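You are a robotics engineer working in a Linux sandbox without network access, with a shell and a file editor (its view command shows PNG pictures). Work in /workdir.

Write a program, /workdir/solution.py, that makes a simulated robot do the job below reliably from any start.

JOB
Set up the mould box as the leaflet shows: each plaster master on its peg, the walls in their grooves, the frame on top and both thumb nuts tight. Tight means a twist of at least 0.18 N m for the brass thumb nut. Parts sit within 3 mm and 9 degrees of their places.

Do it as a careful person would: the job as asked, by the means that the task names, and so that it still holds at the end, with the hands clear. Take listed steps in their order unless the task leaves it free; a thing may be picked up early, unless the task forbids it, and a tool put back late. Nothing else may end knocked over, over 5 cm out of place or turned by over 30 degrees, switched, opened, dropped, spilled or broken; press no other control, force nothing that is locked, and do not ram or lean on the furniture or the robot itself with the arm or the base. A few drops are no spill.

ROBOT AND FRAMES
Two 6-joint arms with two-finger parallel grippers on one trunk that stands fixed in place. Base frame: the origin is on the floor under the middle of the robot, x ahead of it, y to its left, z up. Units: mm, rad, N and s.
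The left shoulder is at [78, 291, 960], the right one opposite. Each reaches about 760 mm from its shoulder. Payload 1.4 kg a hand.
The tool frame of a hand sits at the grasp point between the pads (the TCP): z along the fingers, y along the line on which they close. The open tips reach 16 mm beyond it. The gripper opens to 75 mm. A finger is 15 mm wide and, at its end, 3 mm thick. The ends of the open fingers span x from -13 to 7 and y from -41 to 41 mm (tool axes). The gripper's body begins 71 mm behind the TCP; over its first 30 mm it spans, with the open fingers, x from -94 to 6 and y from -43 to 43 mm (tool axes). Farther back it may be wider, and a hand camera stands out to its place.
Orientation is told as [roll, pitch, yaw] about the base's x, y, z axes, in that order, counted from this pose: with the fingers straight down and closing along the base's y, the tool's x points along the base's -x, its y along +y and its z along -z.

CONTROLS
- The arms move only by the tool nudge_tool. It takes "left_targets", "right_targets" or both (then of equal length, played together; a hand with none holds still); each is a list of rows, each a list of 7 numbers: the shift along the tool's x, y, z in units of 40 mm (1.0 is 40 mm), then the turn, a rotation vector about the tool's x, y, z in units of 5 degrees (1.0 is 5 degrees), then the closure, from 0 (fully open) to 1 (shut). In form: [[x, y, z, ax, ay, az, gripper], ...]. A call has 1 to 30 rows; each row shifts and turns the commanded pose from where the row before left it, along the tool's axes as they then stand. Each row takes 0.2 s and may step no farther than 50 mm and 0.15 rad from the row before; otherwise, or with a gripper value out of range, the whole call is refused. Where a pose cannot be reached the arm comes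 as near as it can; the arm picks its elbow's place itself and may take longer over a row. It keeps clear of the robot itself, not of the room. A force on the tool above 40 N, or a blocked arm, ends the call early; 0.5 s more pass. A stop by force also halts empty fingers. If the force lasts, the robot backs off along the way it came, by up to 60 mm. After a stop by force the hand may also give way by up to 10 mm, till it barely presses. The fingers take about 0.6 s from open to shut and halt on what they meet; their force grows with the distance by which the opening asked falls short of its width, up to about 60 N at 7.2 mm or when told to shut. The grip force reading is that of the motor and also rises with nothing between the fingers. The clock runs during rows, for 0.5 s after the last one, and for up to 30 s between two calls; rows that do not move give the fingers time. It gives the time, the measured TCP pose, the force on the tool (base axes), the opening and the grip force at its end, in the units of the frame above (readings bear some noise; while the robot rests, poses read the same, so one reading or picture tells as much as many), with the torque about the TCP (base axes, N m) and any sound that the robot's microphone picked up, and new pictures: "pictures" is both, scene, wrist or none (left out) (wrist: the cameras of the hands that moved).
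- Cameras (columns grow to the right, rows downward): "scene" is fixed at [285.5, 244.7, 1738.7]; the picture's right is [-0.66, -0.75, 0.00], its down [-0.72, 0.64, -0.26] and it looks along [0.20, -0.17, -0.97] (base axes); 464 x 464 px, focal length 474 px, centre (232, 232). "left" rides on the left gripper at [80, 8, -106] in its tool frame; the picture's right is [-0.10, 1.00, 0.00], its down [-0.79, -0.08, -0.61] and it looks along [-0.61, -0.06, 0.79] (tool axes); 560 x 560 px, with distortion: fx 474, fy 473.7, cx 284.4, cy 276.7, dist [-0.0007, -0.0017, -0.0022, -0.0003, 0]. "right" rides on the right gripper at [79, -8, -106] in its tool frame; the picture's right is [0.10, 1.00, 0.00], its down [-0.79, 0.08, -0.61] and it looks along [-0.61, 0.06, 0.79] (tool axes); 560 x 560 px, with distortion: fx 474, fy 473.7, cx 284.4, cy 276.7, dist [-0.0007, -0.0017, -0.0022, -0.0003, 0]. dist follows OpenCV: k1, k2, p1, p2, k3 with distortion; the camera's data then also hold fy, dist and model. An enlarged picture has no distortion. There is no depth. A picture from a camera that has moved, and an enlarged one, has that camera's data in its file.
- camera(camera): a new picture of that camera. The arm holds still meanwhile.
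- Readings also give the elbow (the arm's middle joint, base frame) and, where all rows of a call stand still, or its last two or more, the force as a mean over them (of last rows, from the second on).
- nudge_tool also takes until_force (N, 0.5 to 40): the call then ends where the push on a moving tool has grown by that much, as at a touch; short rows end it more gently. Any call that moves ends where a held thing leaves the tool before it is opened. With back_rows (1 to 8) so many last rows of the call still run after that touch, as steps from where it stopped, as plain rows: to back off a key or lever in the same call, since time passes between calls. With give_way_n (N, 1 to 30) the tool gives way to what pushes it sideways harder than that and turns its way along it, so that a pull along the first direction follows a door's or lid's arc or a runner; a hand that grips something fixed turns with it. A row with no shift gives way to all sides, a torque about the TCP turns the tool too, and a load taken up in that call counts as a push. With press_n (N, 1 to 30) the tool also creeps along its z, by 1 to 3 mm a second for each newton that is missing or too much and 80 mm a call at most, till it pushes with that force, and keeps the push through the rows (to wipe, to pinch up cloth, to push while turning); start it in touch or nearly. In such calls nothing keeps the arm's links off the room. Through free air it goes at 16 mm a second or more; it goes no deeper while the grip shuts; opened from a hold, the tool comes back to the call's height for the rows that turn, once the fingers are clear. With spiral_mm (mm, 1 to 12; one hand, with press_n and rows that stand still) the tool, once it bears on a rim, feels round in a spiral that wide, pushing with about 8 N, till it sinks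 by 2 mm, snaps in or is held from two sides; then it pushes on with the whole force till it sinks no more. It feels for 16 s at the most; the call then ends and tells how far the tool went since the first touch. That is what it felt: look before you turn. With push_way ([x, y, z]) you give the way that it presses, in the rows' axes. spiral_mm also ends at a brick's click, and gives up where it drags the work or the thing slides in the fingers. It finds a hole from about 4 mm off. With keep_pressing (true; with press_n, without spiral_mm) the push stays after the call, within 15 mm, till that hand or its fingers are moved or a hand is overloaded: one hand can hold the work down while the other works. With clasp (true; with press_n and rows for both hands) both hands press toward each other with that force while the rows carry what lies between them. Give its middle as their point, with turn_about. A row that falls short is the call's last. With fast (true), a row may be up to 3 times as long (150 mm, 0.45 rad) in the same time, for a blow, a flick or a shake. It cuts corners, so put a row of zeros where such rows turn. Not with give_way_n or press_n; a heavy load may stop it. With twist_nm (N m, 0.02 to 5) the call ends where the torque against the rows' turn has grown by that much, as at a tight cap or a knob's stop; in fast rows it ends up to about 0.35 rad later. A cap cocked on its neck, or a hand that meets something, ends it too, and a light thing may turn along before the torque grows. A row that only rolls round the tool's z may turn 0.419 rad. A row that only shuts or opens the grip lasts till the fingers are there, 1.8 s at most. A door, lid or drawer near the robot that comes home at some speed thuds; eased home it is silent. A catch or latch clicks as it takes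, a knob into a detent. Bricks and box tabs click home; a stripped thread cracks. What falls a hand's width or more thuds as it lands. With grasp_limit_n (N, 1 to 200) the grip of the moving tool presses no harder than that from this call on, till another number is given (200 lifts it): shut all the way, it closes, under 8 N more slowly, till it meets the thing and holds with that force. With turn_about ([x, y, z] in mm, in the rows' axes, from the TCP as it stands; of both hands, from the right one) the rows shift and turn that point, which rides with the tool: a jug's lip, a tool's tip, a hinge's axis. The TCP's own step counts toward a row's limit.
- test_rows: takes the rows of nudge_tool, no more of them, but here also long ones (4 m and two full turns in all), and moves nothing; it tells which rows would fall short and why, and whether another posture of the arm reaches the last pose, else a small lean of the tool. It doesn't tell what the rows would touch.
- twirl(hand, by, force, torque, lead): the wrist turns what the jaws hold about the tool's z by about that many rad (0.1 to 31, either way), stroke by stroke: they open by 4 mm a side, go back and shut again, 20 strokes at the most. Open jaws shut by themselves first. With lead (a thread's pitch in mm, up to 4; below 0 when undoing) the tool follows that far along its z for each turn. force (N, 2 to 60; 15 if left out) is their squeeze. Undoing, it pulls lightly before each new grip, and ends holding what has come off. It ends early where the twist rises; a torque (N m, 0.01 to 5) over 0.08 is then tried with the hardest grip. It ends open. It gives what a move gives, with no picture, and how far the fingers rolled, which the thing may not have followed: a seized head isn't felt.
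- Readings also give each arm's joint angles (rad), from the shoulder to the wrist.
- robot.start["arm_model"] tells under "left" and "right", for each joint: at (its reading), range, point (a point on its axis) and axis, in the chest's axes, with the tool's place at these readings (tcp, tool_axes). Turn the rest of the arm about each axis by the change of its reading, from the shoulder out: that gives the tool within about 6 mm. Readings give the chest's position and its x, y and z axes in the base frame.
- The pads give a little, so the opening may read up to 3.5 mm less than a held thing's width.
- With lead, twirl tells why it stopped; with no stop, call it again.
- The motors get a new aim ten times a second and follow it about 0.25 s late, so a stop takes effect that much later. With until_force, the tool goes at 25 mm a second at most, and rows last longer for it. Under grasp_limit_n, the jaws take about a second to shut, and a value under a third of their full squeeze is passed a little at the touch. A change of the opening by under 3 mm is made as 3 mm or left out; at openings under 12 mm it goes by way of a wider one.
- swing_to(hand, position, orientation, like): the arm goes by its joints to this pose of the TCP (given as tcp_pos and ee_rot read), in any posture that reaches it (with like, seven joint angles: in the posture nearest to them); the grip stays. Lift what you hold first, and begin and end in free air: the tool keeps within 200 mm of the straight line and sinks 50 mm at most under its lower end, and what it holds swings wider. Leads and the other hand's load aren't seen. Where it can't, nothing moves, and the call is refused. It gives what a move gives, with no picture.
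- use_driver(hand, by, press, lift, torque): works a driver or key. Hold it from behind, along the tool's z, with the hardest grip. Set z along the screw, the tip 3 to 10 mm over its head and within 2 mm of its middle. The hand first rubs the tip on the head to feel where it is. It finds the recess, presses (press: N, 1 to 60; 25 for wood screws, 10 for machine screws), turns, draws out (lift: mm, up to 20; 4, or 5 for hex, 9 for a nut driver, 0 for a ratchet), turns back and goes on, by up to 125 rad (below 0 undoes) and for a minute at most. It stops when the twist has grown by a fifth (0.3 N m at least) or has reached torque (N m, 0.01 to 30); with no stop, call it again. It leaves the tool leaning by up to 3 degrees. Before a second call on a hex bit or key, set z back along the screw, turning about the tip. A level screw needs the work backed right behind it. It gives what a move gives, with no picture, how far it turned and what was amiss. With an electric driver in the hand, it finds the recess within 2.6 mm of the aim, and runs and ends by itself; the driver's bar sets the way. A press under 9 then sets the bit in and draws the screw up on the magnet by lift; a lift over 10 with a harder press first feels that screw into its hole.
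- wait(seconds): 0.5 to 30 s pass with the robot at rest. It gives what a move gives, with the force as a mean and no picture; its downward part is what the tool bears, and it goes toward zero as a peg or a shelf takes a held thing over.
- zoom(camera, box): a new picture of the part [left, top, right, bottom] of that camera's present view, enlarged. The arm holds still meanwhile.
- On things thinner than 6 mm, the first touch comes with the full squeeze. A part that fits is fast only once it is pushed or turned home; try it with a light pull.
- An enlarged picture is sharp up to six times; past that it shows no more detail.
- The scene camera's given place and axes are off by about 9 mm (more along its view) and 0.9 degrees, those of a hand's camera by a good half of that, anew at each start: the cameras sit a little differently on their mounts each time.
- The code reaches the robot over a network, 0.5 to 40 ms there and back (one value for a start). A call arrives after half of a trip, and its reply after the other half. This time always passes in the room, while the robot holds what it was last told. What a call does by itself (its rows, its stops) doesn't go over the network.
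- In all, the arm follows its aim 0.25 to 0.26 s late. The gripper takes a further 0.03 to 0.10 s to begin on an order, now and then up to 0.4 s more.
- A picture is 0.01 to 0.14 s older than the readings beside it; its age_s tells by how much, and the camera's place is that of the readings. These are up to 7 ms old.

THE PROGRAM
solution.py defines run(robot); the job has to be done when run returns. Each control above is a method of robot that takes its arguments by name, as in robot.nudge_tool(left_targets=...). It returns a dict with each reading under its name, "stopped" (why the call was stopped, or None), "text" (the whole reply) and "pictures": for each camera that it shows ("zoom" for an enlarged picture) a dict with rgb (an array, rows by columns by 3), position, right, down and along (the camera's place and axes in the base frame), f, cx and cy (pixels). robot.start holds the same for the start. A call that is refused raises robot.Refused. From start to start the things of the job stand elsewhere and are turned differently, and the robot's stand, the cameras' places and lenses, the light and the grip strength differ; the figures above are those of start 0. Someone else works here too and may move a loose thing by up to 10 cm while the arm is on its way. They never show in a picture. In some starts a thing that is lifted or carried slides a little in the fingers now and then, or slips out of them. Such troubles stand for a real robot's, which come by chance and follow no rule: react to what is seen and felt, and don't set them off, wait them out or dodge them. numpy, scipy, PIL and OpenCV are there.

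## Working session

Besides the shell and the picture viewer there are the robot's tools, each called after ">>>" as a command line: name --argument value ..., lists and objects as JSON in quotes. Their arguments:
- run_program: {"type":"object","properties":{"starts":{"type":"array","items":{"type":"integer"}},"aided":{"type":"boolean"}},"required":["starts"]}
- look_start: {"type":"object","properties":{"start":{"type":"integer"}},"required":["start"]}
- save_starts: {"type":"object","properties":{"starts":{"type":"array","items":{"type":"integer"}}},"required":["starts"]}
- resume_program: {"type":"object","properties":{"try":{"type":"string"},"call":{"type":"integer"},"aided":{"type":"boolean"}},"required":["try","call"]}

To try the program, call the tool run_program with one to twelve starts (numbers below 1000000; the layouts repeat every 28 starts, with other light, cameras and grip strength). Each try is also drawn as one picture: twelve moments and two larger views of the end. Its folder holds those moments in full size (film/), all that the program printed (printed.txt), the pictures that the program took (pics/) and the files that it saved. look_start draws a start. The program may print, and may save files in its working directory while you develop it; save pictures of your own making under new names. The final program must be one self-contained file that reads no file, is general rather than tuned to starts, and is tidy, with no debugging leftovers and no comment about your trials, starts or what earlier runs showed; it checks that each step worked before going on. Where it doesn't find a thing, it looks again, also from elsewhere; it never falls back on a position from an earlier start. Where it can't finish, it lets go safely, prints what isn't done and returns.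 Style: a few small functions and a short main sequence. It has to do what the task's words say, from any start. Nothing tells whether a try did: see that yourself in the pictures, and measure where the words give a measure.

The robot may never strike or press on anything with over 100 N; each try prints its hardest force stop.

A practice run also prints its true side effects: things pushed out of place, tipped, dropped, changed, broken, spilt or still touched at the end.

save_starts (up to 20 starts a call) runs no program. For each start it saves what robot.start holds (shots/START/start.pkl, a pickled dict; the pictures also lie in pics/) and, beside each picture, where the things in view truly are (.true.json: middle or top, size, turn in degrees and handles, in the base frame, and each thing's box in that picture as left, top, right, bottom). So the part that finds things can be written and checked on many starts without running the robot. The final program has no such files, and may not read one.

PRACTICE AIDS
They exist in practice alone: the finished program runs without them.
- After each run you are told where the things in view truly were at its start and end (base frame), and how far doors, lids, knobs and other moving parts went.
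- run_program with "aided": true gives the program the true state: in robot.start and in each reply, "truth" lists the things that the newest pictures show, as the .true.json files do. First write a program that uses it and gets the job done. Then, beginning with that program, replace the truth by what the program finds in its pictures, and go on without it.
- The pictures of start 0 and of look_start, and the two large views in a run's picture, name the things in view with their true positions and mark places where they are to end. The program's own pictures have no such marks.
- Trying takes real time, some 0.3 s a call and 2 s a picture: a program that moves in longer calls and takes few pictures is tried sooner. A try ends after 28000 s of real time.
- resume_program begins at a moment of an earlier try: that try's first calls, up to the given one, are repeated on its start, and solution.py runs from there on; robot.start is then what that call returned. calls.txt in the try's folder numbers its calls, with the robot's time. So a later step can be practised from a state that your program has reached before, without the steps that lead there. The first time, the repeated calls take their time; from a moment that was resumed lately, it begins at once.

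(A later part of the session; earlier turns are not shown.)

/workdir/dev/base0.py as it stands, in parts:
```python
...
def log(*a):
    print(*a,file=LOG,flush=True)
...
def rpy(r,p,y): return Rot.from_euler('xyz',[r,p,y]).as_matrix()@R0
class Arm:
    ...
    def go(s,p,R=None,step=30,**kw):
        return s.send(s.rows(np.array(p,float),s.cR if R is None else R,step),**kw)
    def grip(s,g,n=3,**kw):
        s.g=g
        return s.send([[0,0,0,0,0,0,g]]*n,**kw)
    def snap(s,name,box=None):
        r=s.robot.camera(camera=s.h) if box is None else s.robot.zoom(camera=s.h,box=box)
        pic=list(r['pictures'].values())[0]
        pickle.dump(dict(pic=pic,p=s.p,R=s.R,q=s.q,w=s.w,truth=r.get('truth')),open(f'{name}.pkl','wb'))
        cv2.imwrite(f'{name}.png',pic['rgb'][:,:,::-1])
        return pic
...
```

View /workdir/v/a.png

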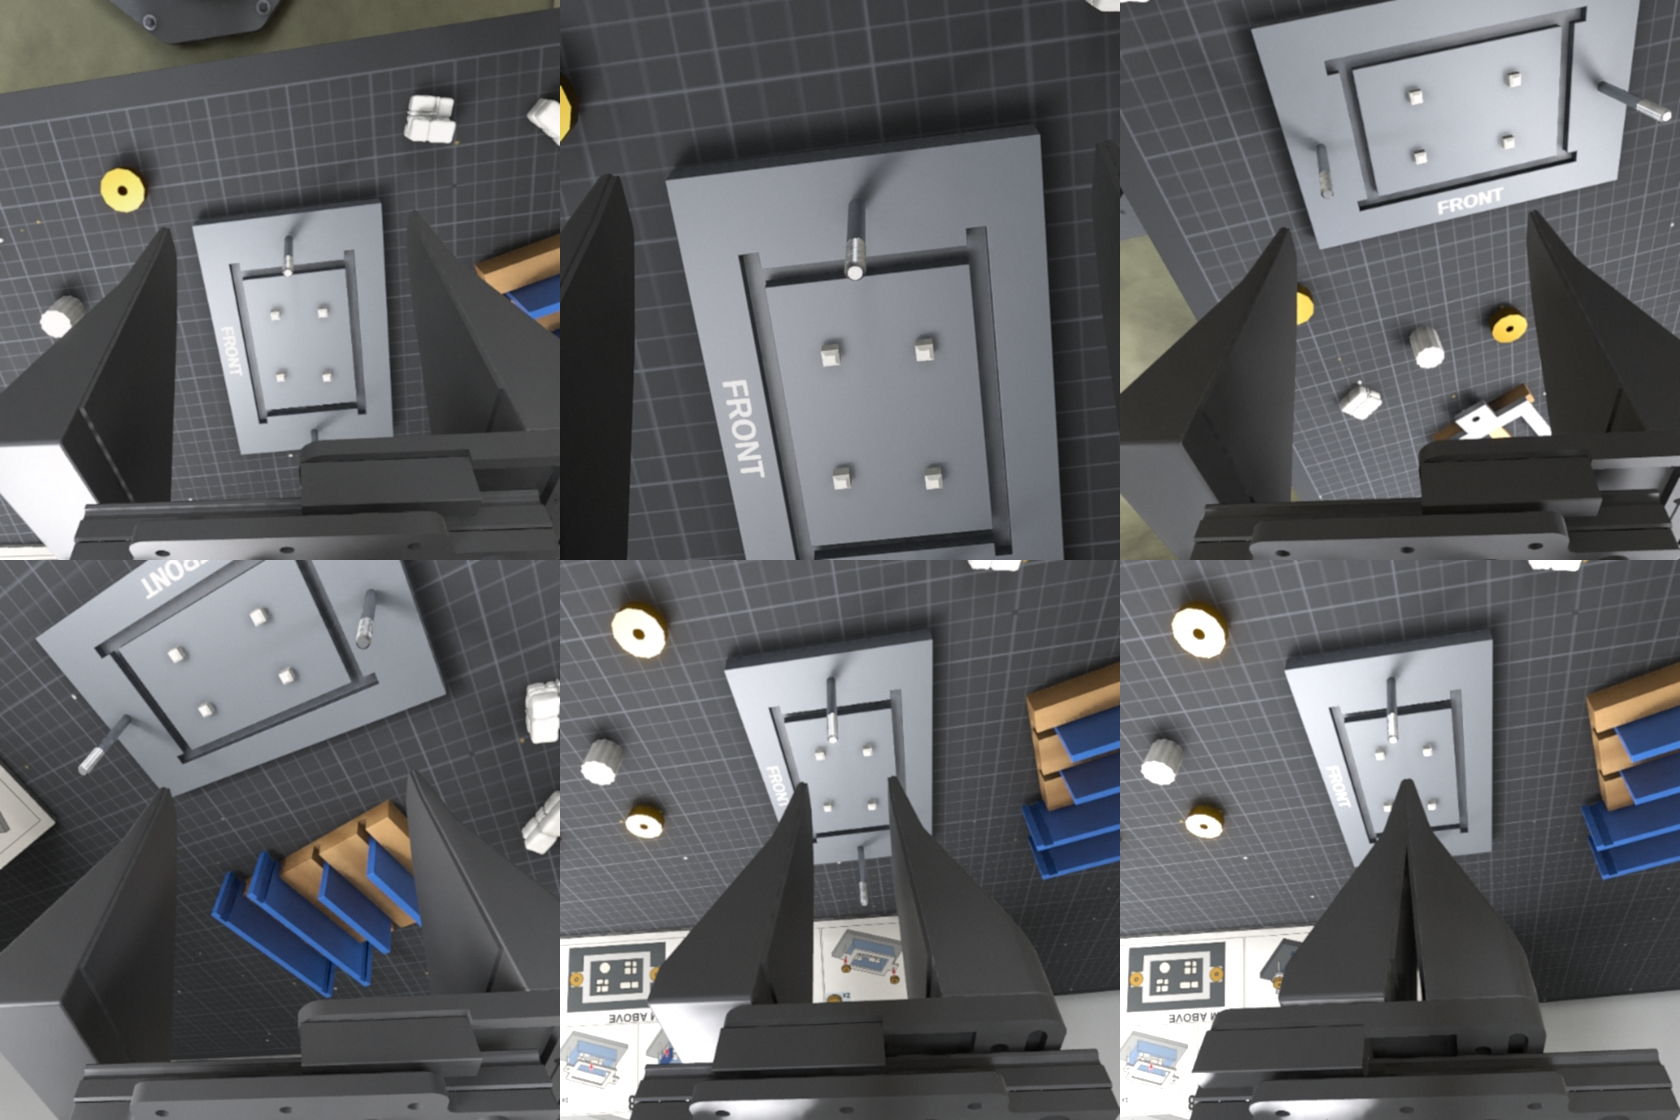

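```bash
cd /workdir; cat > dev/e2.py <<'E'
def tr(r):
    for t in r.get('truth',[]):
        if any(k in t['name'] for k in ('plate','holder','rest')): log('   ',t['name'],t['centre'],t['yaw'],t['tilt'])
def run(robot):
    L=Arm(robot,'left');Rr=Arm(robot,'right')
    Rr.go([300,-350,950],rpy(0,0,0))
    L.go([400,125,850],rpy(0,0,0));L.grip(1)
    L.snap('s0')
    k=0
    for ax in (0,1,2):
        for d in [1]*5+[-1]*7+[1]*2:
            p=L.cp.copy();p[ax]+=d;L.go(p);k+=1;L.snap(f's{k}')
    L.go([420,30,830]);L.go([420,30,775]);L.go([420,30,762],until_force=10)
    for i in range(4):
        L.go(L.cp+[0,15,0],step=5);tr(robot.camera(camera='scene'))
    L.go(L.cp+[0,-15,0]);L.go(L.cp+[0,0,100])
    L.go([410,290,850]);L.go([405,290,763])
    for i in range(6):
        L.go(L.cp+[15,4,0],step=5);tr(robot.camera(camera='scene'))
    L.go(L.cp+[-15,0,0]);L.go(L.cp+[0,0,100])
    Rr.grip(1);Rr.go([430,-230,850]);Rr.go([430,-230,760])
    for i in range(6):
        Rr.go(Rr.cp+[15,4,0],step=5);tr(robot.camera(camera='scene'))
    Rr.go(Rr.cp+[-15,0,0]);Rr.go(Rr.cp+[0,0,100])
E
cat dev/base0.py dev/e2.py > solution.py
```

```text
(no output)
```

>>> run_program --starts '[0]' --aided true

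```text
start 0: the program ran to its end; ended at 78 s after 134 calls; force stops 0; side effects: none; picture: runs/006_start0/film.png
truly, at the start (base frame, mm): grooved mould plate middle [491.0, 125.0, 776.0], turned 0.0 degrees; wall block master middle [362.0, 300.0, 749.0], turned -133.0 degrees; double step master middle [347.0, 221.0, 751.0], turned -102.0 degrees; fluted column master middle [447.0, -43.0, 752.0], turned -168.0 degrees; floor square master middle [385.0, -92.0, 746.0], turned -52.0 degrees; long mould wall middle [581.0, 339.0, 767.0], turned -75.0 degrees; short mould wall middle [500.0, 318.0, 767.0], turned -75.0 degrees; long mould wall middle [540.0, 328.0, 767.0], turned -75.0 degrees; short mould wall middle [459.0, 307.0, 767.0], turned -75.0 degrees; clamping frame middle [510.0, -210.0, 757.0], turned -66.0 degrees; brass thumb nut middle [364.0, 26.0, 747.0], turned -3.0 degrees; brass thumb nut middle [513.0, -44.0, 747.0], turned 148.0 degrees; slotted parts holder middle [520.0, 323.0, 749.0], turned -75.0 degrees; ribbed parts rest middle [510.0, -210.0, 747.0], turned -66.0 degrees
truly, at the end (base frame, mm): grooved mould plate middle [494.0, 138.0, 776.0], turned -7.0 degrees; double step master middle [347.0, 221.0, 751.0], turned -102.0 degrees; fluted column master middle [447.0, -43.0, 752.0], turned -168.0 degrees; floor square master middle [385.0, -92.0, 746.0], turned -52.0 degrees; long mould wall middle [632.0, 357.0, 767.0], turned -72.0 degrees; long mould wall middle [592.0, 343.0, 767.0], turned -71.0 degrees; clamping frame middle [566.0, -179.0, 755.0], turned -46.0 degrees; brass thumb nut middle [364.0, 26.0, 747.0], turned -3.0 degrees; brass thumb nut middle [513.0, -44.0, 747.0],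 turned 148.0 degrees; ribbed parts rest middle [509.0, -210.0, 747.0], turned -67.0 degrees; slotted parts holder middle [573.0, 336.0, 749.0], turned -72.0 degrees; leaflet middle [790.0, -42.0, 873.0], turned -94.0 degrees
```

```bash
cd /workdir; sed -e 's/| \[".*allow a turn.*//' -e 's/ T \[.*\] w/ w/' -e 's/ q \[[^]]*\]//' runs/006_start0/log.txt | cut -c1-250 | grep -v '^    .*\(rest \[510.0, -210\|holder \[520.0, 323\)'
```

```text
right t 2.6 cmd [ 300. -350.  950.] err [-1.5  1.5  6.6] rot [-0.1 -0.4 -1.4] F [-0.9  0.3  1.5] w 74.9 0.1 None 
left t 4.3 cmd [400. 125. 850.] err [-7.1 -1.3  3.2] rot [-0.3  0.6  0.5] F [-7.3  2.7 -0.8] w 74.9 0.0 None 
left t 5.9 cmd [400. 125. 850.] err [-1.9 -3.1  5.5] rot [-0.7 -0.2  0.2] F [-6.1  1.9  0.2] w 0.0 45.0 None 
left t 6.7 cmd [401. 125. 850.] err [-2.8 -2.9  5.4] rot [-0.7 -0.2  0.1] F [-6.2  2.8  0.7] w 0.0 45.2 None 
left t 7.5 cmd [402. 125. 850.] err [-3.7 -2.8  5.4] rot [-0.7 -0.2  0.1] F [-7.5  3.1 -0.2] w 0.0 44.6 None 
left t 8.3 cmd [403. 125. 850.] err [-3.5 -3.4  4.9] rot [-0.7 -0.2  0.1] F [-8.8  2.3  0.9] w 0.0 44.5 None 
left t 9.1 cmd [404. 125. 850.] err [-4.3 -3.2  4.4] rot [-0.7 -0.2  0.1] F [-8.2  3.2 -0.3] w 0.0 45.0 None 
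left t 9.8 cmd [405. 125. 850.] err [-3.3 -4.1  5. ] rot [-0.8 -0.4  0.1] F [-10.    2.8  -0.4] w 0.0 45.0 None 
left t 10.6 cmd [404. 125. 850.] err [-2.2 -4.1  4.8] rot [-0.8 -0.4  0.2] F [-8.3  2.6 -0.4] w 0.0 43.8 None 
left t 11.6 cmd [403. 125. 850.] err [-1.  -4.2  4.9] rot [-0.8 -0.5  0.2] F [-4.5  0.8  0.6] w 0.0 44.8 None 
left t 12.3 cmd [402. 125. 850.] err [ 0.  -4.3  4.9] rot [-0.8 -0.5  0.2] F [-2.6  0.7  0.9] w 0.0 45.1 None 
left t 13.2 cmd [401. 125. 850.] err [ 1.1 -4.2  4.9] rot [-0.8 -0.5  0.2] F [-1.4  0.2  1.8] w 0.0 44.9 None 
left t 13.9 cmd [400. 125. 850.] err [ 1.9 -4.3  4.8] rot [-0.8 -0.5  0.2] F [ 2.9 -1.2  1.9] w 0.0 44.9 None 
left t 14.7 cmd [399. 125. 850.] err [ 0.7 -3.8  3.1] rot [-0.6 -0.1  0.1] F [ 2.9 -1.5  0.7] w 0.0 44.6 None 
left t 15.5 cmd [398. 125. 850.] err [ 0.7 -3.3  2.6] rot [-0.6 -0.   0.1] F [ 4.4 -1.9  1.7] w 0.0 45.4 None 
left t 16.3 cmd [399. 125. 850.] err [ 0.  -3.   2.4] rot [-0.5 -0.   0.1] F [ 1.8 -1.8  1.2] w 0.0 45.3 None 
left t 17.1 cmd [400. 125. 850.] err [-1.  -2.9  2.4] rot [-0.5 -0.   0.1] F [ 1.2 -0.6  0.2] w 0.0 45.2 None 
left t 17.9 cmd [400. 126. 850.] err [-0.8 -3.6  2.3] rot [-0.5 -0.   0.2] F [ 1.2 -2.   1.5] w 0.0 44.3 None 
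left t 18.7 cmd [400. 127. 850.] err [-0.8 -4.5  2.3] rot [-0.5 -0.   0.2] F [ 1.3 -2.   0.3] w 0.0 44.7 None 
left t 19.5 cmd [400. 128. 850.] err [-0.5 -4.8  2.4] rot [-0.5 -0.   0.3] F [ 3.7 -1.3  1.2] w 0.0 44.5 None 
left t 20.3 cmd [400. 129. 850.] err [ 0.2 -5.3  2.4] rot [-0.6 -0.1  0.3] F [ 2.9 -2.6  1.2] w 0.0 44.8 None 
left t 21.1 cmd [400. 130. 850.] err [ 0.4 -5.4  2.2] rot [-0.5 -0.   0.3] F [ 4.  -2.8  1.2] w 0.0 44.7 None 
left t 21.9 cmd [400. 129. 850.] err [ 0.3 -4.4  2.1] rot [-0.5 -0.   0.3] F [ 3.  -2.9  1.7] w 0.0 45.0 None 
left t 22.7 cmd [400. 128. 850.] err [ 0.3 -3.3  2.1] rot [-0.5 -0.   0.3] F [ 3.5 -3.4  1.1] w 0.0 44.9 None 
left t 23.5 cmd [400. 127. 850.] err [ 0.1 -2.5  2. ] rot [-0.5 -0.   0.2] F [ 2.4 -1.5  1.2] w 0.0 44.8 None 
left t 24.3 cmd [400. 126. 850.] err [-0.5 -2.3  2.1] rot [-0.5 -0.   0.2] F [ 1.5 -0.7  0.6] w 0.0 44.6 None 
left t 25.1 cmd [400. 125. 850.] err [-0.8 -1.7  2. ] rot [-0.5 -0.   0.1] F [-1.1  1.1  0.4] w 0.0 45.0 None 
left t 25.9 cmd [400. 124. 850.] err [-0.5 -0.8  1.9] rot [-0.5 -0.   0.1] F [-0.4  0.8  1.1] w 0.0 45.1 None 
left t 26.7 cmd [400. 123. 850.] err [-0.7 -0.2  1.9] rot [-0.5  0.1  0. ] F [-2.9  1.3 -0.4] w 0.0 44.9 None 
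left t 27.5 cmd [400. 124. 850.] err [-0.6 -1.1  1.9] rot [-0.5 -0.   0. ] F [-0.7  1.1  0.1] w 0.0 44.6 None 
left t 28.3 cmd [400. 125. 850.] err [-0.4 -1.7  1.9] rot [-0.5 -0.   0.1] F [-1.4  0.9  0.2] w 0.0 44.7 None 
left t 29.1 cmd [400. 125. 851.] err [-0.3 -1.4  0.9] rot [-0.5 -0.   0.1] F [-1.7  0.3  0. ] w 0.0 44.6 None 
left t 29.9 cmd [400. 125. 852.] err [-0.4 -1.5  0. ] rot [-0.5  0.1  0.1] F [ 1.6 -0.1 -0.4] w 0.0 45.1 None 
left t 30.7 cmd [400. 125. 853.] err [-0.7 -1.2 -0.8] rot [-0.5  0.1  0.1] F [-2.6  0.9 -0.9] w 0.0 44.2 None 
left t 31.5 cmd [400. 125. 854.] err [-0.7 -1.2 -1.8] rot [-0.5  0.1  0.1] F [-1.6  0.9  0.6] w 0.0 44.8 None 
left t 32.3 cmd [400. 125. 855.] err [-1.5 -0.5 -2.7] rot [-0.4  0.3  0.1] F [-2.9  1.7 -1.2] w 0.0 44.8 None 
left t 33.1 cmd [400. 125. 854.] err [-1.5 -0.6 -1.7] rot [-0.4  0.3  0.1] F [-3.7  0.4 -1.5] w 0.0 45.2 None 
left t 33.9 cmd [400. 125. 853.] err [-1.4 -0.7 -0.7] rot [-0.4  0.3  0.1] F [-1.6  0.5 -1.1] w 0.0 44.5 None 
left t 34.7 cmd [400. 125. 852.] err [-1.3 -0.8  0.2] rot [-0.4  0.2  0.1] F [-1.7  0.8 -0.2] w 0.0 44.9 None 
left t 35.5 cmd [400. 125. 851.] err [-1.2 -0.8  1.2] rot [-0.4  0.2  0.1] F [-1.9 -0.1  1. ] w 0.0 44.5 None 
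left t 36.3 cmd [400. 125. 850.] err [-1.1 -0.9  2.1] rot [-0.4  0.2  0.1] F [-2.2  1.1  0.7] w 0.0 44.4 None 
left t 37.1 cmd [400. 125. 849.] err [-1.  -0.9  3. ] rot [-0.4  0.2  0.1] F [-1.9  0.4  0.7] w 0.0 43.9 None 
left t 37.9 cmd [400. 125. 848.] err [ 0.  -1.8  3.9] rot [-0.5 -0.1  0.1] F [ 1.6 -1.4  1.1] w 0.0 45.0 None 
left t 38.7 cmd [400. 125. 849.] err [ 0.1 -1.9  2.9] rot [-0.5 -0.1  0.1] F [0.5 0.2 2. ] w 0.0 44.7 None 
left t 39.5 cmd [400. 125. 850.] err [ 0.2 -1.4  1.9] rot [-0.5 -0.1  0.1] F [-0.2 -0.2  0.5] w 0.0 44.1 None 
left t 40.9 cmd [420.  30. 830.] err [ 3.4 -1.3  8.3] rot [-1.4 -1.4 -0.8] F [-8.8  6.3 -0.1] w 0.0 44.7 None 
left t 41.9 cmd [420.  30. 775.] err [ 0.2 -0.5 10.8] rot [-0.4  0.2 -0.4] F [ 0.8 -0.4  1.3] w 0.0 44.7 None 
left t 42.9 cmd [420.  30. 762.] err [ 5.5 -3.7 14.4] rot [-1.2 -1.  -0.4] F [-0.1  0.   2.8] w 0.0 45.0 None 
left t 44.1 cmd [420.  45. 762.] err [-2.  -3.5 -2.1] rot [-0.1  0.7  0.4] F [ 5.6 -4.3 -0.5] w 0.0 44.3 None 
    grooved mould plate [491.0, 125.0, 776.0] 0.0 0
left t 45.2 cmd [420.  60. 762.] err [ -2.  -12.6  -4.6] rot [-1.3  0.4  0.3] F [ 7.5 -7.5 -2.9] w 0.0 44.3 None 
    grooved mould plate [491.0, 125.0, 776.0] 0.0 0
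left t 46.4 cmd [420.  75. 762.] err [ -1.4 -12.4  -4.6] rot [-1.8  0.5  0.4] F [ 7.9 -6.7 -2. ] w 0.0 44.2 None 
    grooved mould plate [492.0, 128.0, 776.0] -2.0 0
left t 47.6 cmd [420.  90. 762.] err [ -3.9 -11.7  -3.9] rot [-1.4  0.9  0.2] F [ 7.4 -6.4 -2.3] w 0.0 44.9 None 
    grooved mould plate [494.0, 138.0, 776.0] -7.0 0
left t 48.3 cmd [420.  75. 762.] err [-0.2  0.2  0.2] rot [-0.9  0.  -0.2] F [-5.8  4.   0.8] w 0.0 44.3 None 
left t 49.7 cmd [420.  75. 862.] err [  0.    2.  -14.2] rot [-0.2  0.6 -0.1] F [ 0.8  0.3 -2.7] w 0.0 44.3 None 
left t 51.8 cmd [410. 290. 850.] err [-1.1 -2.1 -6.9] rot [-0.   1.5  1.3] F [ 8.6 -0.8 -0.8] w 0.0 44.7 None 
left t 53.0 cmd [405. 290. 763.] err [-2.7  0.4  6.9] rot [-0.   0.5  0.5] F [ 0.4 -0.2  1.5] w 0.0 45.0 None 
left t 54.3 cmd [420. 294. 763.] err [ 1.4 -3.1  4.5] rot [ 0.  -1.2  0.3] F [-7.3 -0.3  1.9] w 0.0 45.3 None 
    grooved mould plate [494.0, 138.0, 776.0] -7.0 0
left t 55.7 cmd [435. 298. 763.] err [-9.1 -5.4  5.8] rot [-0.2  1.3  0.1] F [-9.9 -2.4  3.2] w 0.0 44.6 None 
    grooved mould plate [494.0, 138.0, 776.0] -7.0 0
left t 57.0 cmd [450. 302. 763.] err [-12.   -5.5   9. ] rot [-0.2  1.9  0.2] F [-10.8  -0.7   4.2] w 0.0 44.5 None 
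    grooved mould plate [494.0, 138.0, 776.0] -7.0 0
    slotted parts holder [529.0, 326.0, 749.0] -74.0 0
left t 58.4 cmd [465. 306. 763.] err [-10.9  -5.5   9.9] rot [-0.3  1.8  0.3] F [-10.3  -1.9   4.5] w 0.0 45.5 None 
    grooved mould plate [494.0, 138.0, 776.0] -7.0 0
    slotted parts holder [544.0, 329.0, 749.0] -73.0 0
left t 59.8 cmd [480. 310. 763.] err [-7.8 -5.7 10.1] rot [-0.3  1.3  0.3] F [-12.3  -1.7   3.5] w 0.0 44.7 None 
    grooved mould plate [494.0, 138.0, 776.0] -7.0 0
    slotted parts holder [562.0, 333.0, 749.0] -72.0 0
left t 61.1 cmd [495. 314. 763.] err [-10.5  -6.2  12. ] rot [-0.4  1.9  0.3] F [-11.7  -2.7   4.1] w 0.0 44.8 None 
    grooved mould plate [494.0, 138.0, 776.0] -7.0 0
    slotted parts holder [573.0, 336.0, 749.0] -72.0 0
left t 61.9 cmd [480. 314. 763.] err [-6.7 -6.   3.3] rot [-0.4  2.3  0.1] F [ 7.1 -2.   1.7] w 0.0 44.7 None 
left t 63.2 cmd [480. 314. 863.] err [  0.7  -2.9 -14.1] rot [-0.4  0.5  0.3] F [ 0.5 -0.5 -2.9] w 0.0 44.5 None 
right t 64.8 cmd [ 300. -350.  950.] err [-1.5  0.   4.6] rot [-0.1 -0.2 -0.3] F [0.3 0.4 0.8] w 0.0 44.3 None 
right t 66.7 cmd [ 430. -230.  850.] err [-2.5 -2.6  2.1] rot [0.2 0.2 0.7] F [-7.7 -2.1 -0.5] w 0.0 44.3 None 
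right t 67.8 cmd [ 430. -230.  760.] err [-1.5 -1.3  8.3] rot [0.1 0.6 0.2] F [ 0.  -0.4  2.4] w 0.0 44.6 None 
right t 69.2 cmd [ 445. -226.  760.] err [ 1.7 -2.2  6. ] rot [ 0.4 -1.   0.1] F [-7.7 -2.6  1.5] w 0.0 44.7 None 
    grooved mould plate [494.0, 138.0, 776.0] -7.0 0
    slotted parts holder [573.0, 336.0, 749.0] -72.0 0
right t 70.6 cmd [ 460. -222.  760.] err [-2.2 -3.7  6.8] rot [ 0.2 -0.2  0.1] F [-8.9 -2.3  1.1] w 0.0 44.5 None 
    grooved mould plate [494.0, 138.0, 776.0] -7.0 0
    slotted parts holder [573.0, 336.0, 749.0] -72.0 0
right t 72.0 cmd [ 475. -218.  760.] err [-2.4 -3.3  7.9] rot [ 0.2 -0.2  0.1] F [-9.7 -2.2  2.4] w 0.0 43.9 None 
    grooved mould plate [494.0, 138.0, 776.0] -7.0 0
    slotted parts holder [573.0, 336.0, 749.0] -72.0 0
right t 73.3 cmd [ 490. -214.  760.] err [-0.7 -3.6  8.5] rot [ 0.3 -0.6  0.1] F [-11.   -2.8   2.2] w 0.0 44.6 None 
    grooved mould plate [494.0, 138.0, 776.0] -7.0 0
    slotted parts holder [573.0, 336.0, 749.0] -72.0 0
right t 74.7 cmd [ 505. -210.  760.] err [-0.6 -3.   8.9] rot [ 0.3 -0.6  0.2] F [-12.8  -3.3   2.8] w 0.0 43.9 None 
    grooved mould plate [494.0, 138.0, 776.0] -7.0 0
    slotted parts holder [573.0, 336.0, 749.0] -72.0 0
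right t 76.1 cmd [ 520. -206.  760.] err [ 0.5 -3.8  9. ] rot [ 0.3 -0.8  0.1] F [-13.4  -3.5   2.5] w 0.0 44.7 None 
    grooved mould plate [494.0, 138.0, 776.0] -7.0 0
    slotted parts holder [573.0, 336.0, 749.0] -72.0 0
right t 76.8 cmd [ 505. -206.  760.] err [ 3.4 -4.4  1.6] rot [ 0.  -0.4 -0. ] F [10.9  0.4  1.8] w 0.0 44.7 None 
right t 78.2 cmd [ 505. -206.  860.] err [ -0.7  -4.  -16.8] rot [-0.2  0.6  0.1] F [ 0.7 -0.5 -3. ] w 0.0 44.3 None 
```

```bash
cd /workdir; cat > dev/rect.py <<'E'
import pickle,numpy as np,cv2
def rect(pic,x0,x1,y0,y1,z=740,s=3,pose=None):
    C=np.array(pic['position']);R=np.array([pic['right'],pic['down'],pic['along']])
    if pose is not None: R,C=pose
    X,Y=np.meshgrid(np.arange(x1,x0,-1/s),np.arange(y1,y0,-1/s),indexing='ij')
    P=(np.stack([X,Y,np.full_like(X,z)],-1)-C)@R.T
    u=pic['f']*P[...,0]/P[...,2]+pic['cx'];v=pic.get('fy',pic['f'])*P[...,1]/P[...,2]+pic['cy']
    return cv2.remap(pic['rgb'],u.astype('f4'),v.astype('f4'),cv2.INTER_CUBIC)
if __name__=='__main__':
    p=pickle.load(open('runs/005_start0/a1.pkl','rb'))['pic']
    im=rect(p,230,560,-80,320)
    cv2.imwrite('v/a.png',np.clip(im[:,:,::-1]*1.8,0,255))
    for s in range(28):
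        d=pickle.load(open(f'shots/{s}/start.pkl','rb'))
        if s<6:
          for h in ('left','right'):
            p=d['pictures'][h];print(s,p['f'],p['fy'],p['cx'],p['cy'],p['dist'])
E
python3 dev/rect.py
```

```text
0 474.0 473.7 284.4 276.7 [-0.0007 -0.0017 -0.0022 -0.0003  0.    ]
0 474.0 473.7 284.4 276.7 [-0.0007 -0.0017 -0.0022 -0.0003  0.    ]
1 474.0 473.7 284.4 276.7 [-0.0007 -0.0017 -0.0022 -0.0003  0.    ]
1 474.0 473.7 284.4 276.7 [-0.0007 -0.0017 -0.0022 -0.0003  0.    ]
2 474.0 473.7 284.4 276.7 [-0.0007 -0.0017 -0.0022 -0.0003  0.    ]
2 474.0 473.7 284.4 276.7 [-0.0007 -0.0017 -0.0022 -0.0003  0.    ]
3 474.0 473.7 284.4 276.7 [-0.0007 -0.0017 -0.0022 -0.0003  0.    ]
3 474.0 473.7 284.4 276.7 [-0.0007 -0.0017 -0.0022 -0.0003  0.    ]
4 474.0 473.7 284.4 276.7 [-0.0007 -0.0017 -0.0022 -0.0003  0.    ]
4 474.0 473.7 284.4 276.7 [-0.0007 -0.0017 -0.0022 -0.0003  0.    ]
5 474.0 473.7 284.4 276.7 [-0.0007 -0.0017 -0.0022 -0.0003  0.    ]
5 474.0 473.7 284.4 276.7 [-0.0007 -0.0017 -0.0022 -0.0003  0.    ][ WARN:0@0.219] global loadsave.cpp:1063 imwrite_ Unsupported depth image for selected encoder is fallbacked to CV_8U.
```

View /workdir/v/a.png

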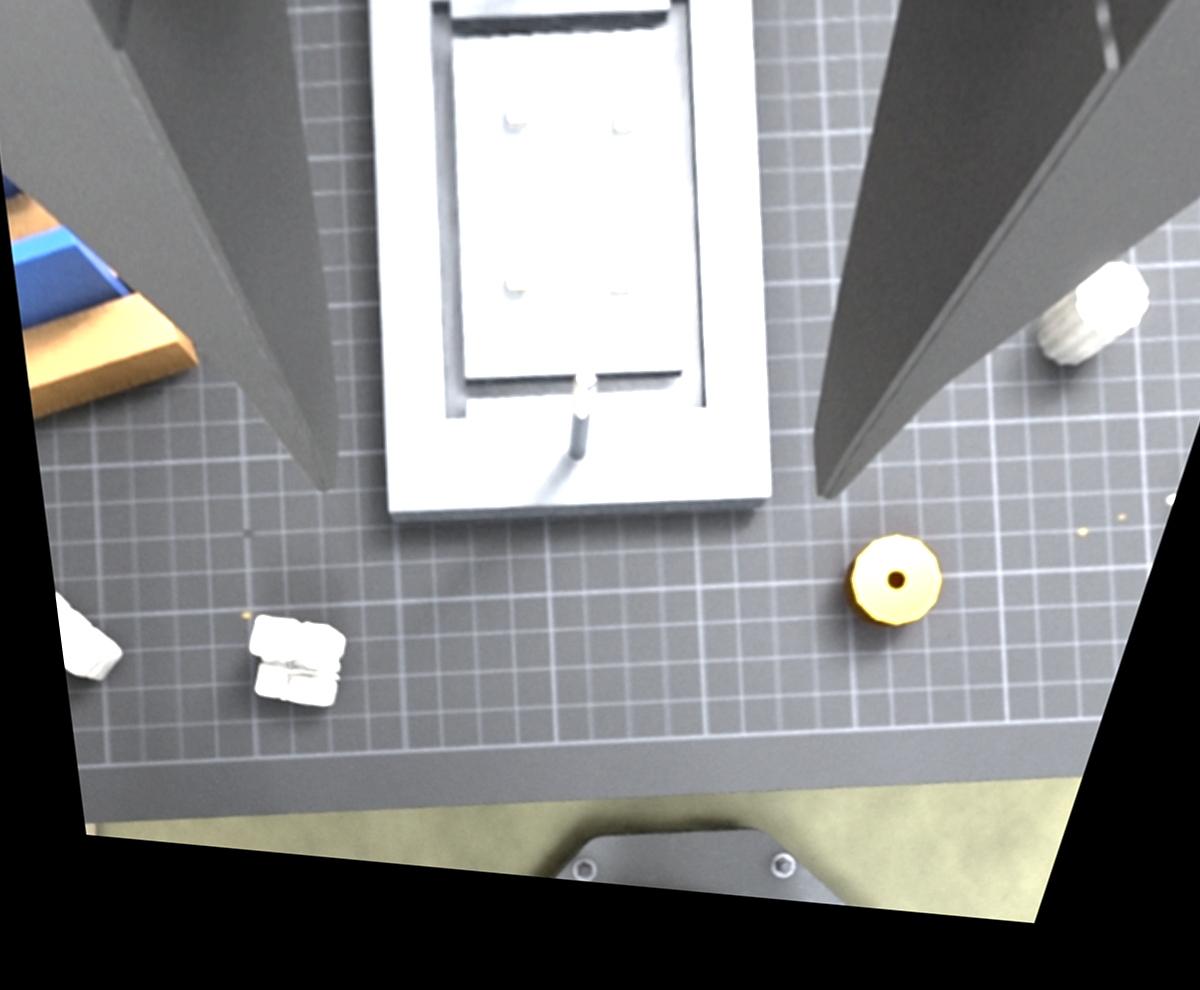

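```bash
cd /workdir; cat > dev/grid.py <<'E'
import numpy as np, cv2, pickle
from scipy.spatial.transform import Rotation as Rot
TABLE=740.0
PITCH=12.5
def rotv(v): return Rot.from_rotvec(v).as_matrix()
def rz(a): return rotv([0,0,a])
class View:
    """A picture with its lens; R has the camera's axes as columns, C is its place."""
    def __init__(s,pic):
        s.rgb=pic['rgb']
        s.K=np.array([[pic['f'],0,pic['cx']],[0,pic.get('fy',pic['f']),pic['cy']],[0,0,1.]])
        s.dist=np.array(pic.get('dist',np.zeros(5)),float)
        s.R=Rot.from_matrix(np.array([pic['right'],pic['down'],pic['along']]).T).as_matrix()
        s.C=np.array(pic['position'],float)
    def rays(s,uv):
        p=cv2.undistortPoints(np.asarray(uv,float).reshape(-1,1,2)+OFF,s.K,s.dist).reshape(-1,2)
        return np.c_[p,np.ones(len(p))]
    def pixels(s,P):
        x,y=P[...,0]/P[...,2],P[...,1]/P[...,2]
        k1,k2,p1,p2,_=s.dist
        r=np.minimum(x*x+y*y,2);k=1+k1*r+k2*r*r
        return np.stack([s.K[0,0]*(x*k+2*p1*x*y+p2*(r+2*x*x))+s.K[0,2]-OFF,s.K[1,1]*(y*k+p1*(r+2*y*y)+2*p2*x*y)+s.K[1,2]-OFF],-1)
    def project(s,P): return s.pixels((np.asarray(P,float)-s.C)@s.R)
    def ground(s,uv,z=TABLE):
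        d=s.rays(uv)@s.R.T
        return s.C+d*((z-s.C[2])/d[:,2])[:,None]
OFF=0.0
def ridges(rgb,sigma=1.3):
    g=np.log(rgb.astype('f4').mean(2)+12)
    g=cv2.GaussianBlur(g,(0,0),sigma)
    gy,gx=np.gradient(g);gxy,gxx=np.gradient(gx);gyy=np.gradient(gy,axis=0)
    half=np.hypot((gxx-gyy)/2,gxy);mean=(gxx+gyy)/2
    l1,l2=mean-half,mean+half
    a=0.5*np.arctan2(-2*gxy,gyy-gxx)
    nx,ny=np.cos(a),np.sin(a)
    t=-(gx*nx+gy*ny)/np.minimum(l1,-1e-6)
    colour=cv2.GaussianBlur(rgb.astype('f4'),(0,0),2)
    grey=np.ptp(colour,axis=2)<0.35*colour.max(2)+4
    ok=(l1<-0.004)&(abs(l2)<-0.3*l1)&(abs(t*nx)<0.55)&(abs(t*ny)<0.55)&grey
    ok[:4]=ok[-4:]=ok[:,:4]=ok[:,-4:]=False
    v,u=np.nonzero(ok)
    return np.c_[u+(t*nx)[ok],v+(t*ny)[ok]],np.c_[-ny[ok],nx[ok]],-l1[ok]
def mat_pose(view,R,C,find_yaw=False,reach=30,pitch=(PITCH,PITCH)):
    uv,tan,strength=ridges(view.rgb)
    r=view.rays(uv);t=view.rays(uv+tan)-r
    t/=np.linalg.norm(t,axis=1)[:,None]
    d=r@R.T
    size=(C[2]-TABLE)*np.linalg.norm(d,axis=1)/np.maximum(d[:,2]**2,1e-6)/view.K[0,0]
    keep=(d[:,2]<-0.15)&(size<2.0)
    uv,r,t,strength=uv[keep],r[keep],t[keep],strength[keep]
    n=np.cross(r,t)
    w0=np.minimum(strength,0.02)/0.02
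    m=n@R.T
    a=np.arctan2(m[:,1],m[:,0])
    R=rz(-np.angle((w0*np.exp(4j*a)).sum())/4)@R
    for scale in (.2,.15,.1,.07,.05,.04,.03,.03):
        m=n@R.T
        fam=(abs(m[:,1])>abs(m[:,0])).astype(int)
        e=np.eye(3)[1-fam]
        ec=e@R
        length=np.linalg.norm(ec[:,:2]-r[:,:2]*ec[:,2:],axis=1)
        res=(m*e).sum(1)/length
        J=np.cross(m,e)/length[:,None]
        w=w0/(1+(res/scale)**2)**2
        R=rotv(-np.linalg.solve((J.T*w)@J+1e-3*np.eye(3),(J.T*w)@res))@R
    keep=abs(res)<0.12
    uv,r,fam,w0,strength=uv[keep],r[keep],fam[keep],w0[keep],strength[keep]
    i=np.arange(len(r));pit=np.array(pitch)[fam]
    d=r@R.T;a=d[i,fam]/-d[:,2]
    near=w0*np.clip(-d[:,2]/np.linalg.norm(d,axis=1),0,1)**2
    hs=C[2]-TABLE+np.arange(-reach,reach,0.5)
    S=np.array([np.exp(2j*np.pi*hs[:,None]*(a/pit)[fam==k])@near[fam==k] for k in (0,1)])
    b=np.argmax(abs(S).sum(0))
    P=np.array([-np.angle(S[0,b])/2/np.pi*pitch[0],-np.angle(S[1,b])/2/np.pi*pitch[1],hs[b]])
    for scale in (4,3,2,1.5,1,.7,.5,.5):
        d=r@R.T;a=d[i,fam]/-d[:,2]
        x=P[fam]+P[2]*a
        line=np.round(x/pit)
        g=np.eye(3)[fam];g[:,2]=a
        G=g*(P[2]/-d[:,2])[:,None]
        size=np.linalg.norm((G@R)[:,:2],axis=1)/view.K[0,0]
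        sd=np.hypot(size,0.4)
        res=(x-line*pit)/sd
        J=np.c_[np.cross(d,G),g]/sd[:,None]
        w=w0/(1+(res/scale)**2)**2*(size<2)
        H=(J.T*w)@J+1e-6*np.eye(6)
        step=-np.linalg.solve(H,(J.T*w)@res)
        R=rotv(step[:3])@R;P+=step[3:]
    good=abs(res)<0.8
    marg=[]
    for k in (0,1):
        sel=good&(fam==k)
        sc=[np.minimum(strength[sel&(line%4==j)],0.08).mean() if (sel&(line%4==j)).sum()>10 else 0 for j in range(4)]
        j=np.argmax(sc);marg.append(sc[j]/(sorted(sc)[-2]+1e-9))
        P[k]-=j*pitch[k]
        line[fam==k]-=j
        sh=np.round((C[k]-P[k])/(4*pitch[k]))
        P[k]+=4*pitch[k]*sh
        line[fam==k]+=4*sh
    P[2]+=TABLE
    return R,P,dict(n=[int((good&(fam==k)).sum()) for k in (0,1)],frac=good.mean(),rms=res[good].std(),marg=np.round(marg,2),uv=uv,good=good,res=res*sd,fam=fam,line=line,sd=np.sqrt(np.diag(np.linalg.inv(H))),w=w)
if __name__=='__main__':
    import time
    np.set_printoptions(precision=2,suppress=True,linewidth=200)
    for s in range(0,30):
        d=pickle.load(open(f'shots/{s}/start.pkl','rb'))
        for h in ('left','right'):
            v=View(d['pictures'][h]);t=time.time()
            R,C,q=mat_pose(v,v.R,v.C)
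            print(s,h[0],'rot',np.degrees(Rot.from_matrix(R@v.R.T).as_rotvec()),'dC',C-v.C,q['n'],'%.2f %.2f'%(q['frac'],q['rms']),q['marg'],'%.2f'%(time.time()-t))
E
python3 dev/grid.py
```

```text
0 l rot [ 0.92  0.14 -2.56] dC [-16.12  16.25   0.72] [3618, 2757] 0.78 0.27 [1.86 1.86] 0.22
0 r rot [ 1.36 -0.83  0.54] dC [-17.58  22.9   -2.46] [3933, 2901] 0.84 0.27 [1.77 1.76] 0.21
1 l rot [ 1.05 -2.86 -2.35] dC [10.19  8.2  -6.37] [1196, 1207] 0.33 0.45 [1.39 1.63] 0.18
1 r rot [-3.5   0.11  3.01] dC [-14.85  10.24  -7.54] [5301, 4386] 0.94 0.31 [1.73 1.73] 0.20
2 l rot [-1.37 -0.01 -2.89] dC [-13.86  11.43  -5.79] [2764, 2273] 0.80 0.26 [1.82 1.72] 0.16
2 r rot [-0.43 -3.59 -1.56] dC [-20.57 -21.77  -7.88] [5440, 4367] 0.87 0.32 [1.71 1.72] 0.22
3 l rot [-0.58 -2.74  0.77] dC [ 17.7   17.37 -11.81] [3227, 2959] 0.64 0.36 [1.72 1.56] 0.19
3 r rot [-1.67 -4.6   0.02] dC [ 21.91  16.43 -26.11] [2439, 2385] 0.46 0.42 [1.63 1.68] 0.20
4 l rot [-2.85 -2.99 -1.05] dC [-24.83  10.13  -8.68] [3114, 2462] 0.84 0.31 [1.61 1.7 ] 0.18
4 r rot [ 1.93 -4.07  0.37] dC [  4.91   8.34 -12.94] [2075, 1975] 0.36 0.42 [1.61 1.78] 0.22
5 l rot [ 1.92  2.9  -0.3 ] dC [-10.58  22.06  -4.4 ] [4295, 4111] 0.85 0.32 [1.76 1.79] 0.19
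5 r rot [-0.48 -0.18  0.18] dC [21.2  16.39 -5.76] [3681, 2895] 0.55 0.39 [1.65 1.68] 0.22
6 l rot [-0.73 -1.74  3.27] dC [-22.28  -4.34 -17.82] [1766, 2100] 0.53 0.44 [1.84 1.7 ] 0.19
6 r rot [ 1.52 -2.32  0.61] dC [-23.92  19.24 -16.13] [4181, 3706] 0.71 0.36 [1.84 1.77] 0.21
7 l rot [1.48 0.31 3.36] dC [-14.59  -2.46 -12.45] [3603, 2664] 0.90 0.26 [1.79 1.69] 0.16
7 r rot [-4.08  1.19  3.84] dC [-15.39   7.89   7.09] [5494, 4617] 0.87 0.28 [1.82 1.78] 0.21
8 l rot [ 0.39 -2.27  2.64] dC [-21.72   9.34 -18.24] [3179, 2592] 0.80 0.27 [1.74 1.68] 0.18
8 r rot [ 0.3  -3.24  0.54] dC [ 23.57  24.03 -10.86] [5329, 4346] 0.86 0.30 [1.78 1.7 ] 0.20
9 l rot [ 0.92 -4.73 -0.56] dC [ 23.86  14.38 -10.86] [5163, 4427] 0.97 0.28 [1.73 1.62] 0.20
9 r rot [-0.05 -1.31  0.92] dC [-17.21  15.57  -2.6 ] [3666, 3599] 0.72 0.37 [1.68 1.75] 0.22
10 l rot [-0.12  0.26  0.09] dC [-13.36   8.54  -3.31] [3685, 3094] 0.92 0.28 [1.68 1.65] 0.18
10 r rot [ 1.18 -3.44 -0.6 ] dC [ 20.61  17.67 -16.4 ] [3900, 3623] 0.70 0.38 [1.65 1.76] 0.21
11 l rot [-1.06  0.13  5.98] dC [-15.06  -3.24 -13.82] [2253, 1729] 0.73 0.29 [1.77 1.69] 0.16
11 r rot [-3.3  -1.1  -2.59] dC [-13.8   21.02  -2.83] [4572, 3562] 0.84 0.27 [1.73 1.81] 0.19
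12 l rot [-0.75 -1.84 -2.89] dC [-23.04  11.43 -10.58] [1242, 1493] 0.50 0.42 [1.76 1.7 ] 0.16
12 r rot [1.76 1.89 2.28] dC [-16.47  13.99  -0.46] [3301, 2459] 0.87 0.25 [1.79 1.77] 0.16
13 l rot [-1.15 -0.18 -0.07] dC [-12.71   8.87 -11.21] [3937, 2954] 0.88 0.28 [1.8  1.65] 0.19
13 r rot [ 0.85 -3.21  1.15] dC [ 23.28  10.27 -19.83] [3284, 2883] 0.56 0.41 [1.82 1.71] 0.22
14 l rot [-0.51 -0.26 -1.34] dC [-17.3    5.93  -2.66] [3307, 2754] 0.85 0.29 [1.75 1.67] 0.17
14 r rot [-0.53 -0.67  0.39] dC [-12.36  14.72  -8.72] [4684, 3936] 0.93 0.27 [1.8  1.79] 0.20
15 l rot [ 0.75  0.2  -3.84] dC [-16.97  19.2  -10.03] [3636, 3060] 0.80 0.32 [1.61 1.73] 0.19
15 r rot [-1.57 -1.62  0.69] dC [-15.37  19.    -9.97] [4980, 4127] 0.90 0.30 [1.81 1.78] 0.19
16 l rot [ 0.03 -0.93  1.56] dC [-23.93   6.16  -5.66] [5298, 4595] 0.92 0.28 [1.71 1.78] 0.21
16 r rot [ 0.66 -1.13  2.56] dC [-18.46  14.42 -13.65] [5412, 4591] 0.92 0.28 [1.77 1.81] 0.20
17 l rot [ 1.29 -0.52 -2.02] dC [-24.88  14.42  -6.77] [3178, 2840] 0.69 0.38 [1.74 1.73] 0.14
17 r rot [ 1.08 -4.95  1.13] dC [11.64 12.72 -6.36] [3314, 2924] 0.58 0.44 [1.64 1.73] 0.15
18 l rot [-2.49 -0.86  2.99] dC [-20.43   4.08  -9.81] [2433, 2930] 0.62 0.41 [1.84 1.67] 0.13
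18 r rot [ 1.46 -2.29  3.08] dC [-15.09  10.91 -15.98] [3833, 3746] 0.67 0.36 [1.72 1.67] 0.15
19 l rot [ 2.62  3.03 -0.96] dC [-13.85  13.06  -3.7 ] [4561, 3973] 0.96 0.27 [1.79 1.8 ] 0.14
19 r rot [-0.46 -1.25  4.93] dC [ 24.77  10.96 -16.76] [4059, 3769] 0.62 0.41 [1.72 1.69] 0.16
20 l rot [-1.97 -1.93  2.51] dC [-19.01  -3.64 -14.26] [3606, 3755] 0.64 0.40 [1.76 1.6 ] 0.14
20 r rot [-3.98  3.05 -0.34] dC [-12.68  17.32   4.93] [5510, 4685] 0.91 0.30 [1.74 1.76] 0.14
21 l rot [-1.48 -1.1   1.36] dC [-24.27  12.16  -8.74] [2331, 2022] 0.54 0.39 [1.64 1.54] 0.13
21 r rot [-2.02 -1.1   3.29] dC [-23.66  11.39  -9.09] [1990, 1916] 0.44 0.45 [1.54 1.73] 0.15
22 l rot [-1.55  0.33  2.6 ] dC [-12.33   0.03  -2.34] [2395, 1926] 0.71 0.29 [1.73 1.74] 0.12
22 r rot [-1.1  -1.27  0.33] dC [-17.22  14.03  -8.64] [4317, 3449] 0.87 0.27 [1.83 1.77] 0.13
23 l rot [ 1.25 -0.7  -0.43] dC [-13.76  10.92 -10.31] [4479, 3902] 0.91 0.28 [1.73 1.64] 0.13
23 r rot [-1.3   2.    0.41] dC [-12.41  15.15 -10.31] [4661, 3833] 0.89 0.28 [1.84 1.86] 0.14
24 l rot [-0.3  -0.89  1.89] dC [14.54 15.31 -6.2 ] [1728, 1853] 0.49 0.37 [1.55 1.62] 0.13
24 r rot [ 1.39 -6.05 -1.15] dC [ 18.73  23.05 -18.87] [2955, 2452] 0.53 0.38 [1.53 1.72] 0.15
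25 l rot [-3.22  1.92 -1.39] dC [ -7.56   7.98 -11.18] [2532, 1879] 0.88 0.27 [1.83 1.83] 0.11
25 r rot [-1.88  0.82 -3.43] dC [-13.95  24.24  -9.77] [4005, 3060] 0.79 0.29 [1.78 1.75] 0.14
26 l rot [ 2.47 -3.77  3.38] dC [20.73  4.27 -9.08] [2633, 2979] 0.61 0.41 [1.82 1.62] 0.14
26 r rot [-2.67 -2.17  3.27] dC [-12.27  17.67 -15.98] [4942, 4193] 0.96 0.30 [1.66 1.73] 0.15
27 l rot [ 0.31 -4.9   1.79] dC [ 23.43   0.02 -11.52] [3548, 2719] 0.79 0.30 [1.78 1.77] 0.13
27 r rot [-3.12  0.37 -1.04] dC [-18.32  19.62  -4.69] [4511, 3808] 0.86 0.29 [1.81 1.75] 0.14
28 l rot [-0.55  0.37 -3.51] dC [-11.16  13.7   -6.94] [2950, 2153] 0.82 0.26 [1.84 1.75] 0.11
28 r rot [ 1.51 -0.72  1.05] dC [-21.11  13.8    5.09] [4712, 3613] 0.86 0.28 [1.72 1.72] 0.13
29 l rot [ 2.17 -1.72 -1.42] dC [ 20.04  12.56 -11.26] [2354, 2080] 0.53 0.37 [1.58 1.66] 0.13
29 r rot [-3.32  0.23  2.59] dC [-21.53  15.08  -7.99] [4078, 3871] 0.71 0.40 [1.76 1.71] 0.15
```

```bash
cd /workdir; cat > dev/t1.py <<'E'
from grid import *
import matplotlib; matplotlib.use('Agg'); import matplotlib.pyplot as plt
fig,ax=plt.subplots(4,3,figsize=(18,14))
for row,(s,h) in enumerate([(9,'left'),(1,'left'),(4,'right'),(8,'right')]):
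    d=pickle.load(open(f'shots/{s}/start.pkl','rb'))
    v=View(d['pictures'][h]);R,C,q=mat_pose(v,v.R,v.C)
    v.R,v.C=R,C
    ax[row,0].imshow(v.rgb);ax[row,0].scatter(*q['uv'].T,c=q['res'],s=1,cmap='jet',vmin=-2,vmax=2)
    G=v.ground(q['uv'])
    for k in (0,1):
        m=q['fam']==k;ax[row,1+k].scatter(G[m,k],q['res'][m],s=1,c=G[m,1-k]);ax[row,1+k].set_ylim(-4,4)
plt.tight_layout();plt.savefig('v/a.png',dpi=90)
E
python3 dev/t1.py
```

```text
Traceback (most recent call last):
  File "/workdir/dev/t1.py", line 2, in <module>
    import matplotlib; matplotlib.use('Agg'); import matplotlib.pyplot as plt
    ^^^^^^^^^^^^^^^^^
ModuleNotFoundError: No module named 'matplotlib'
```

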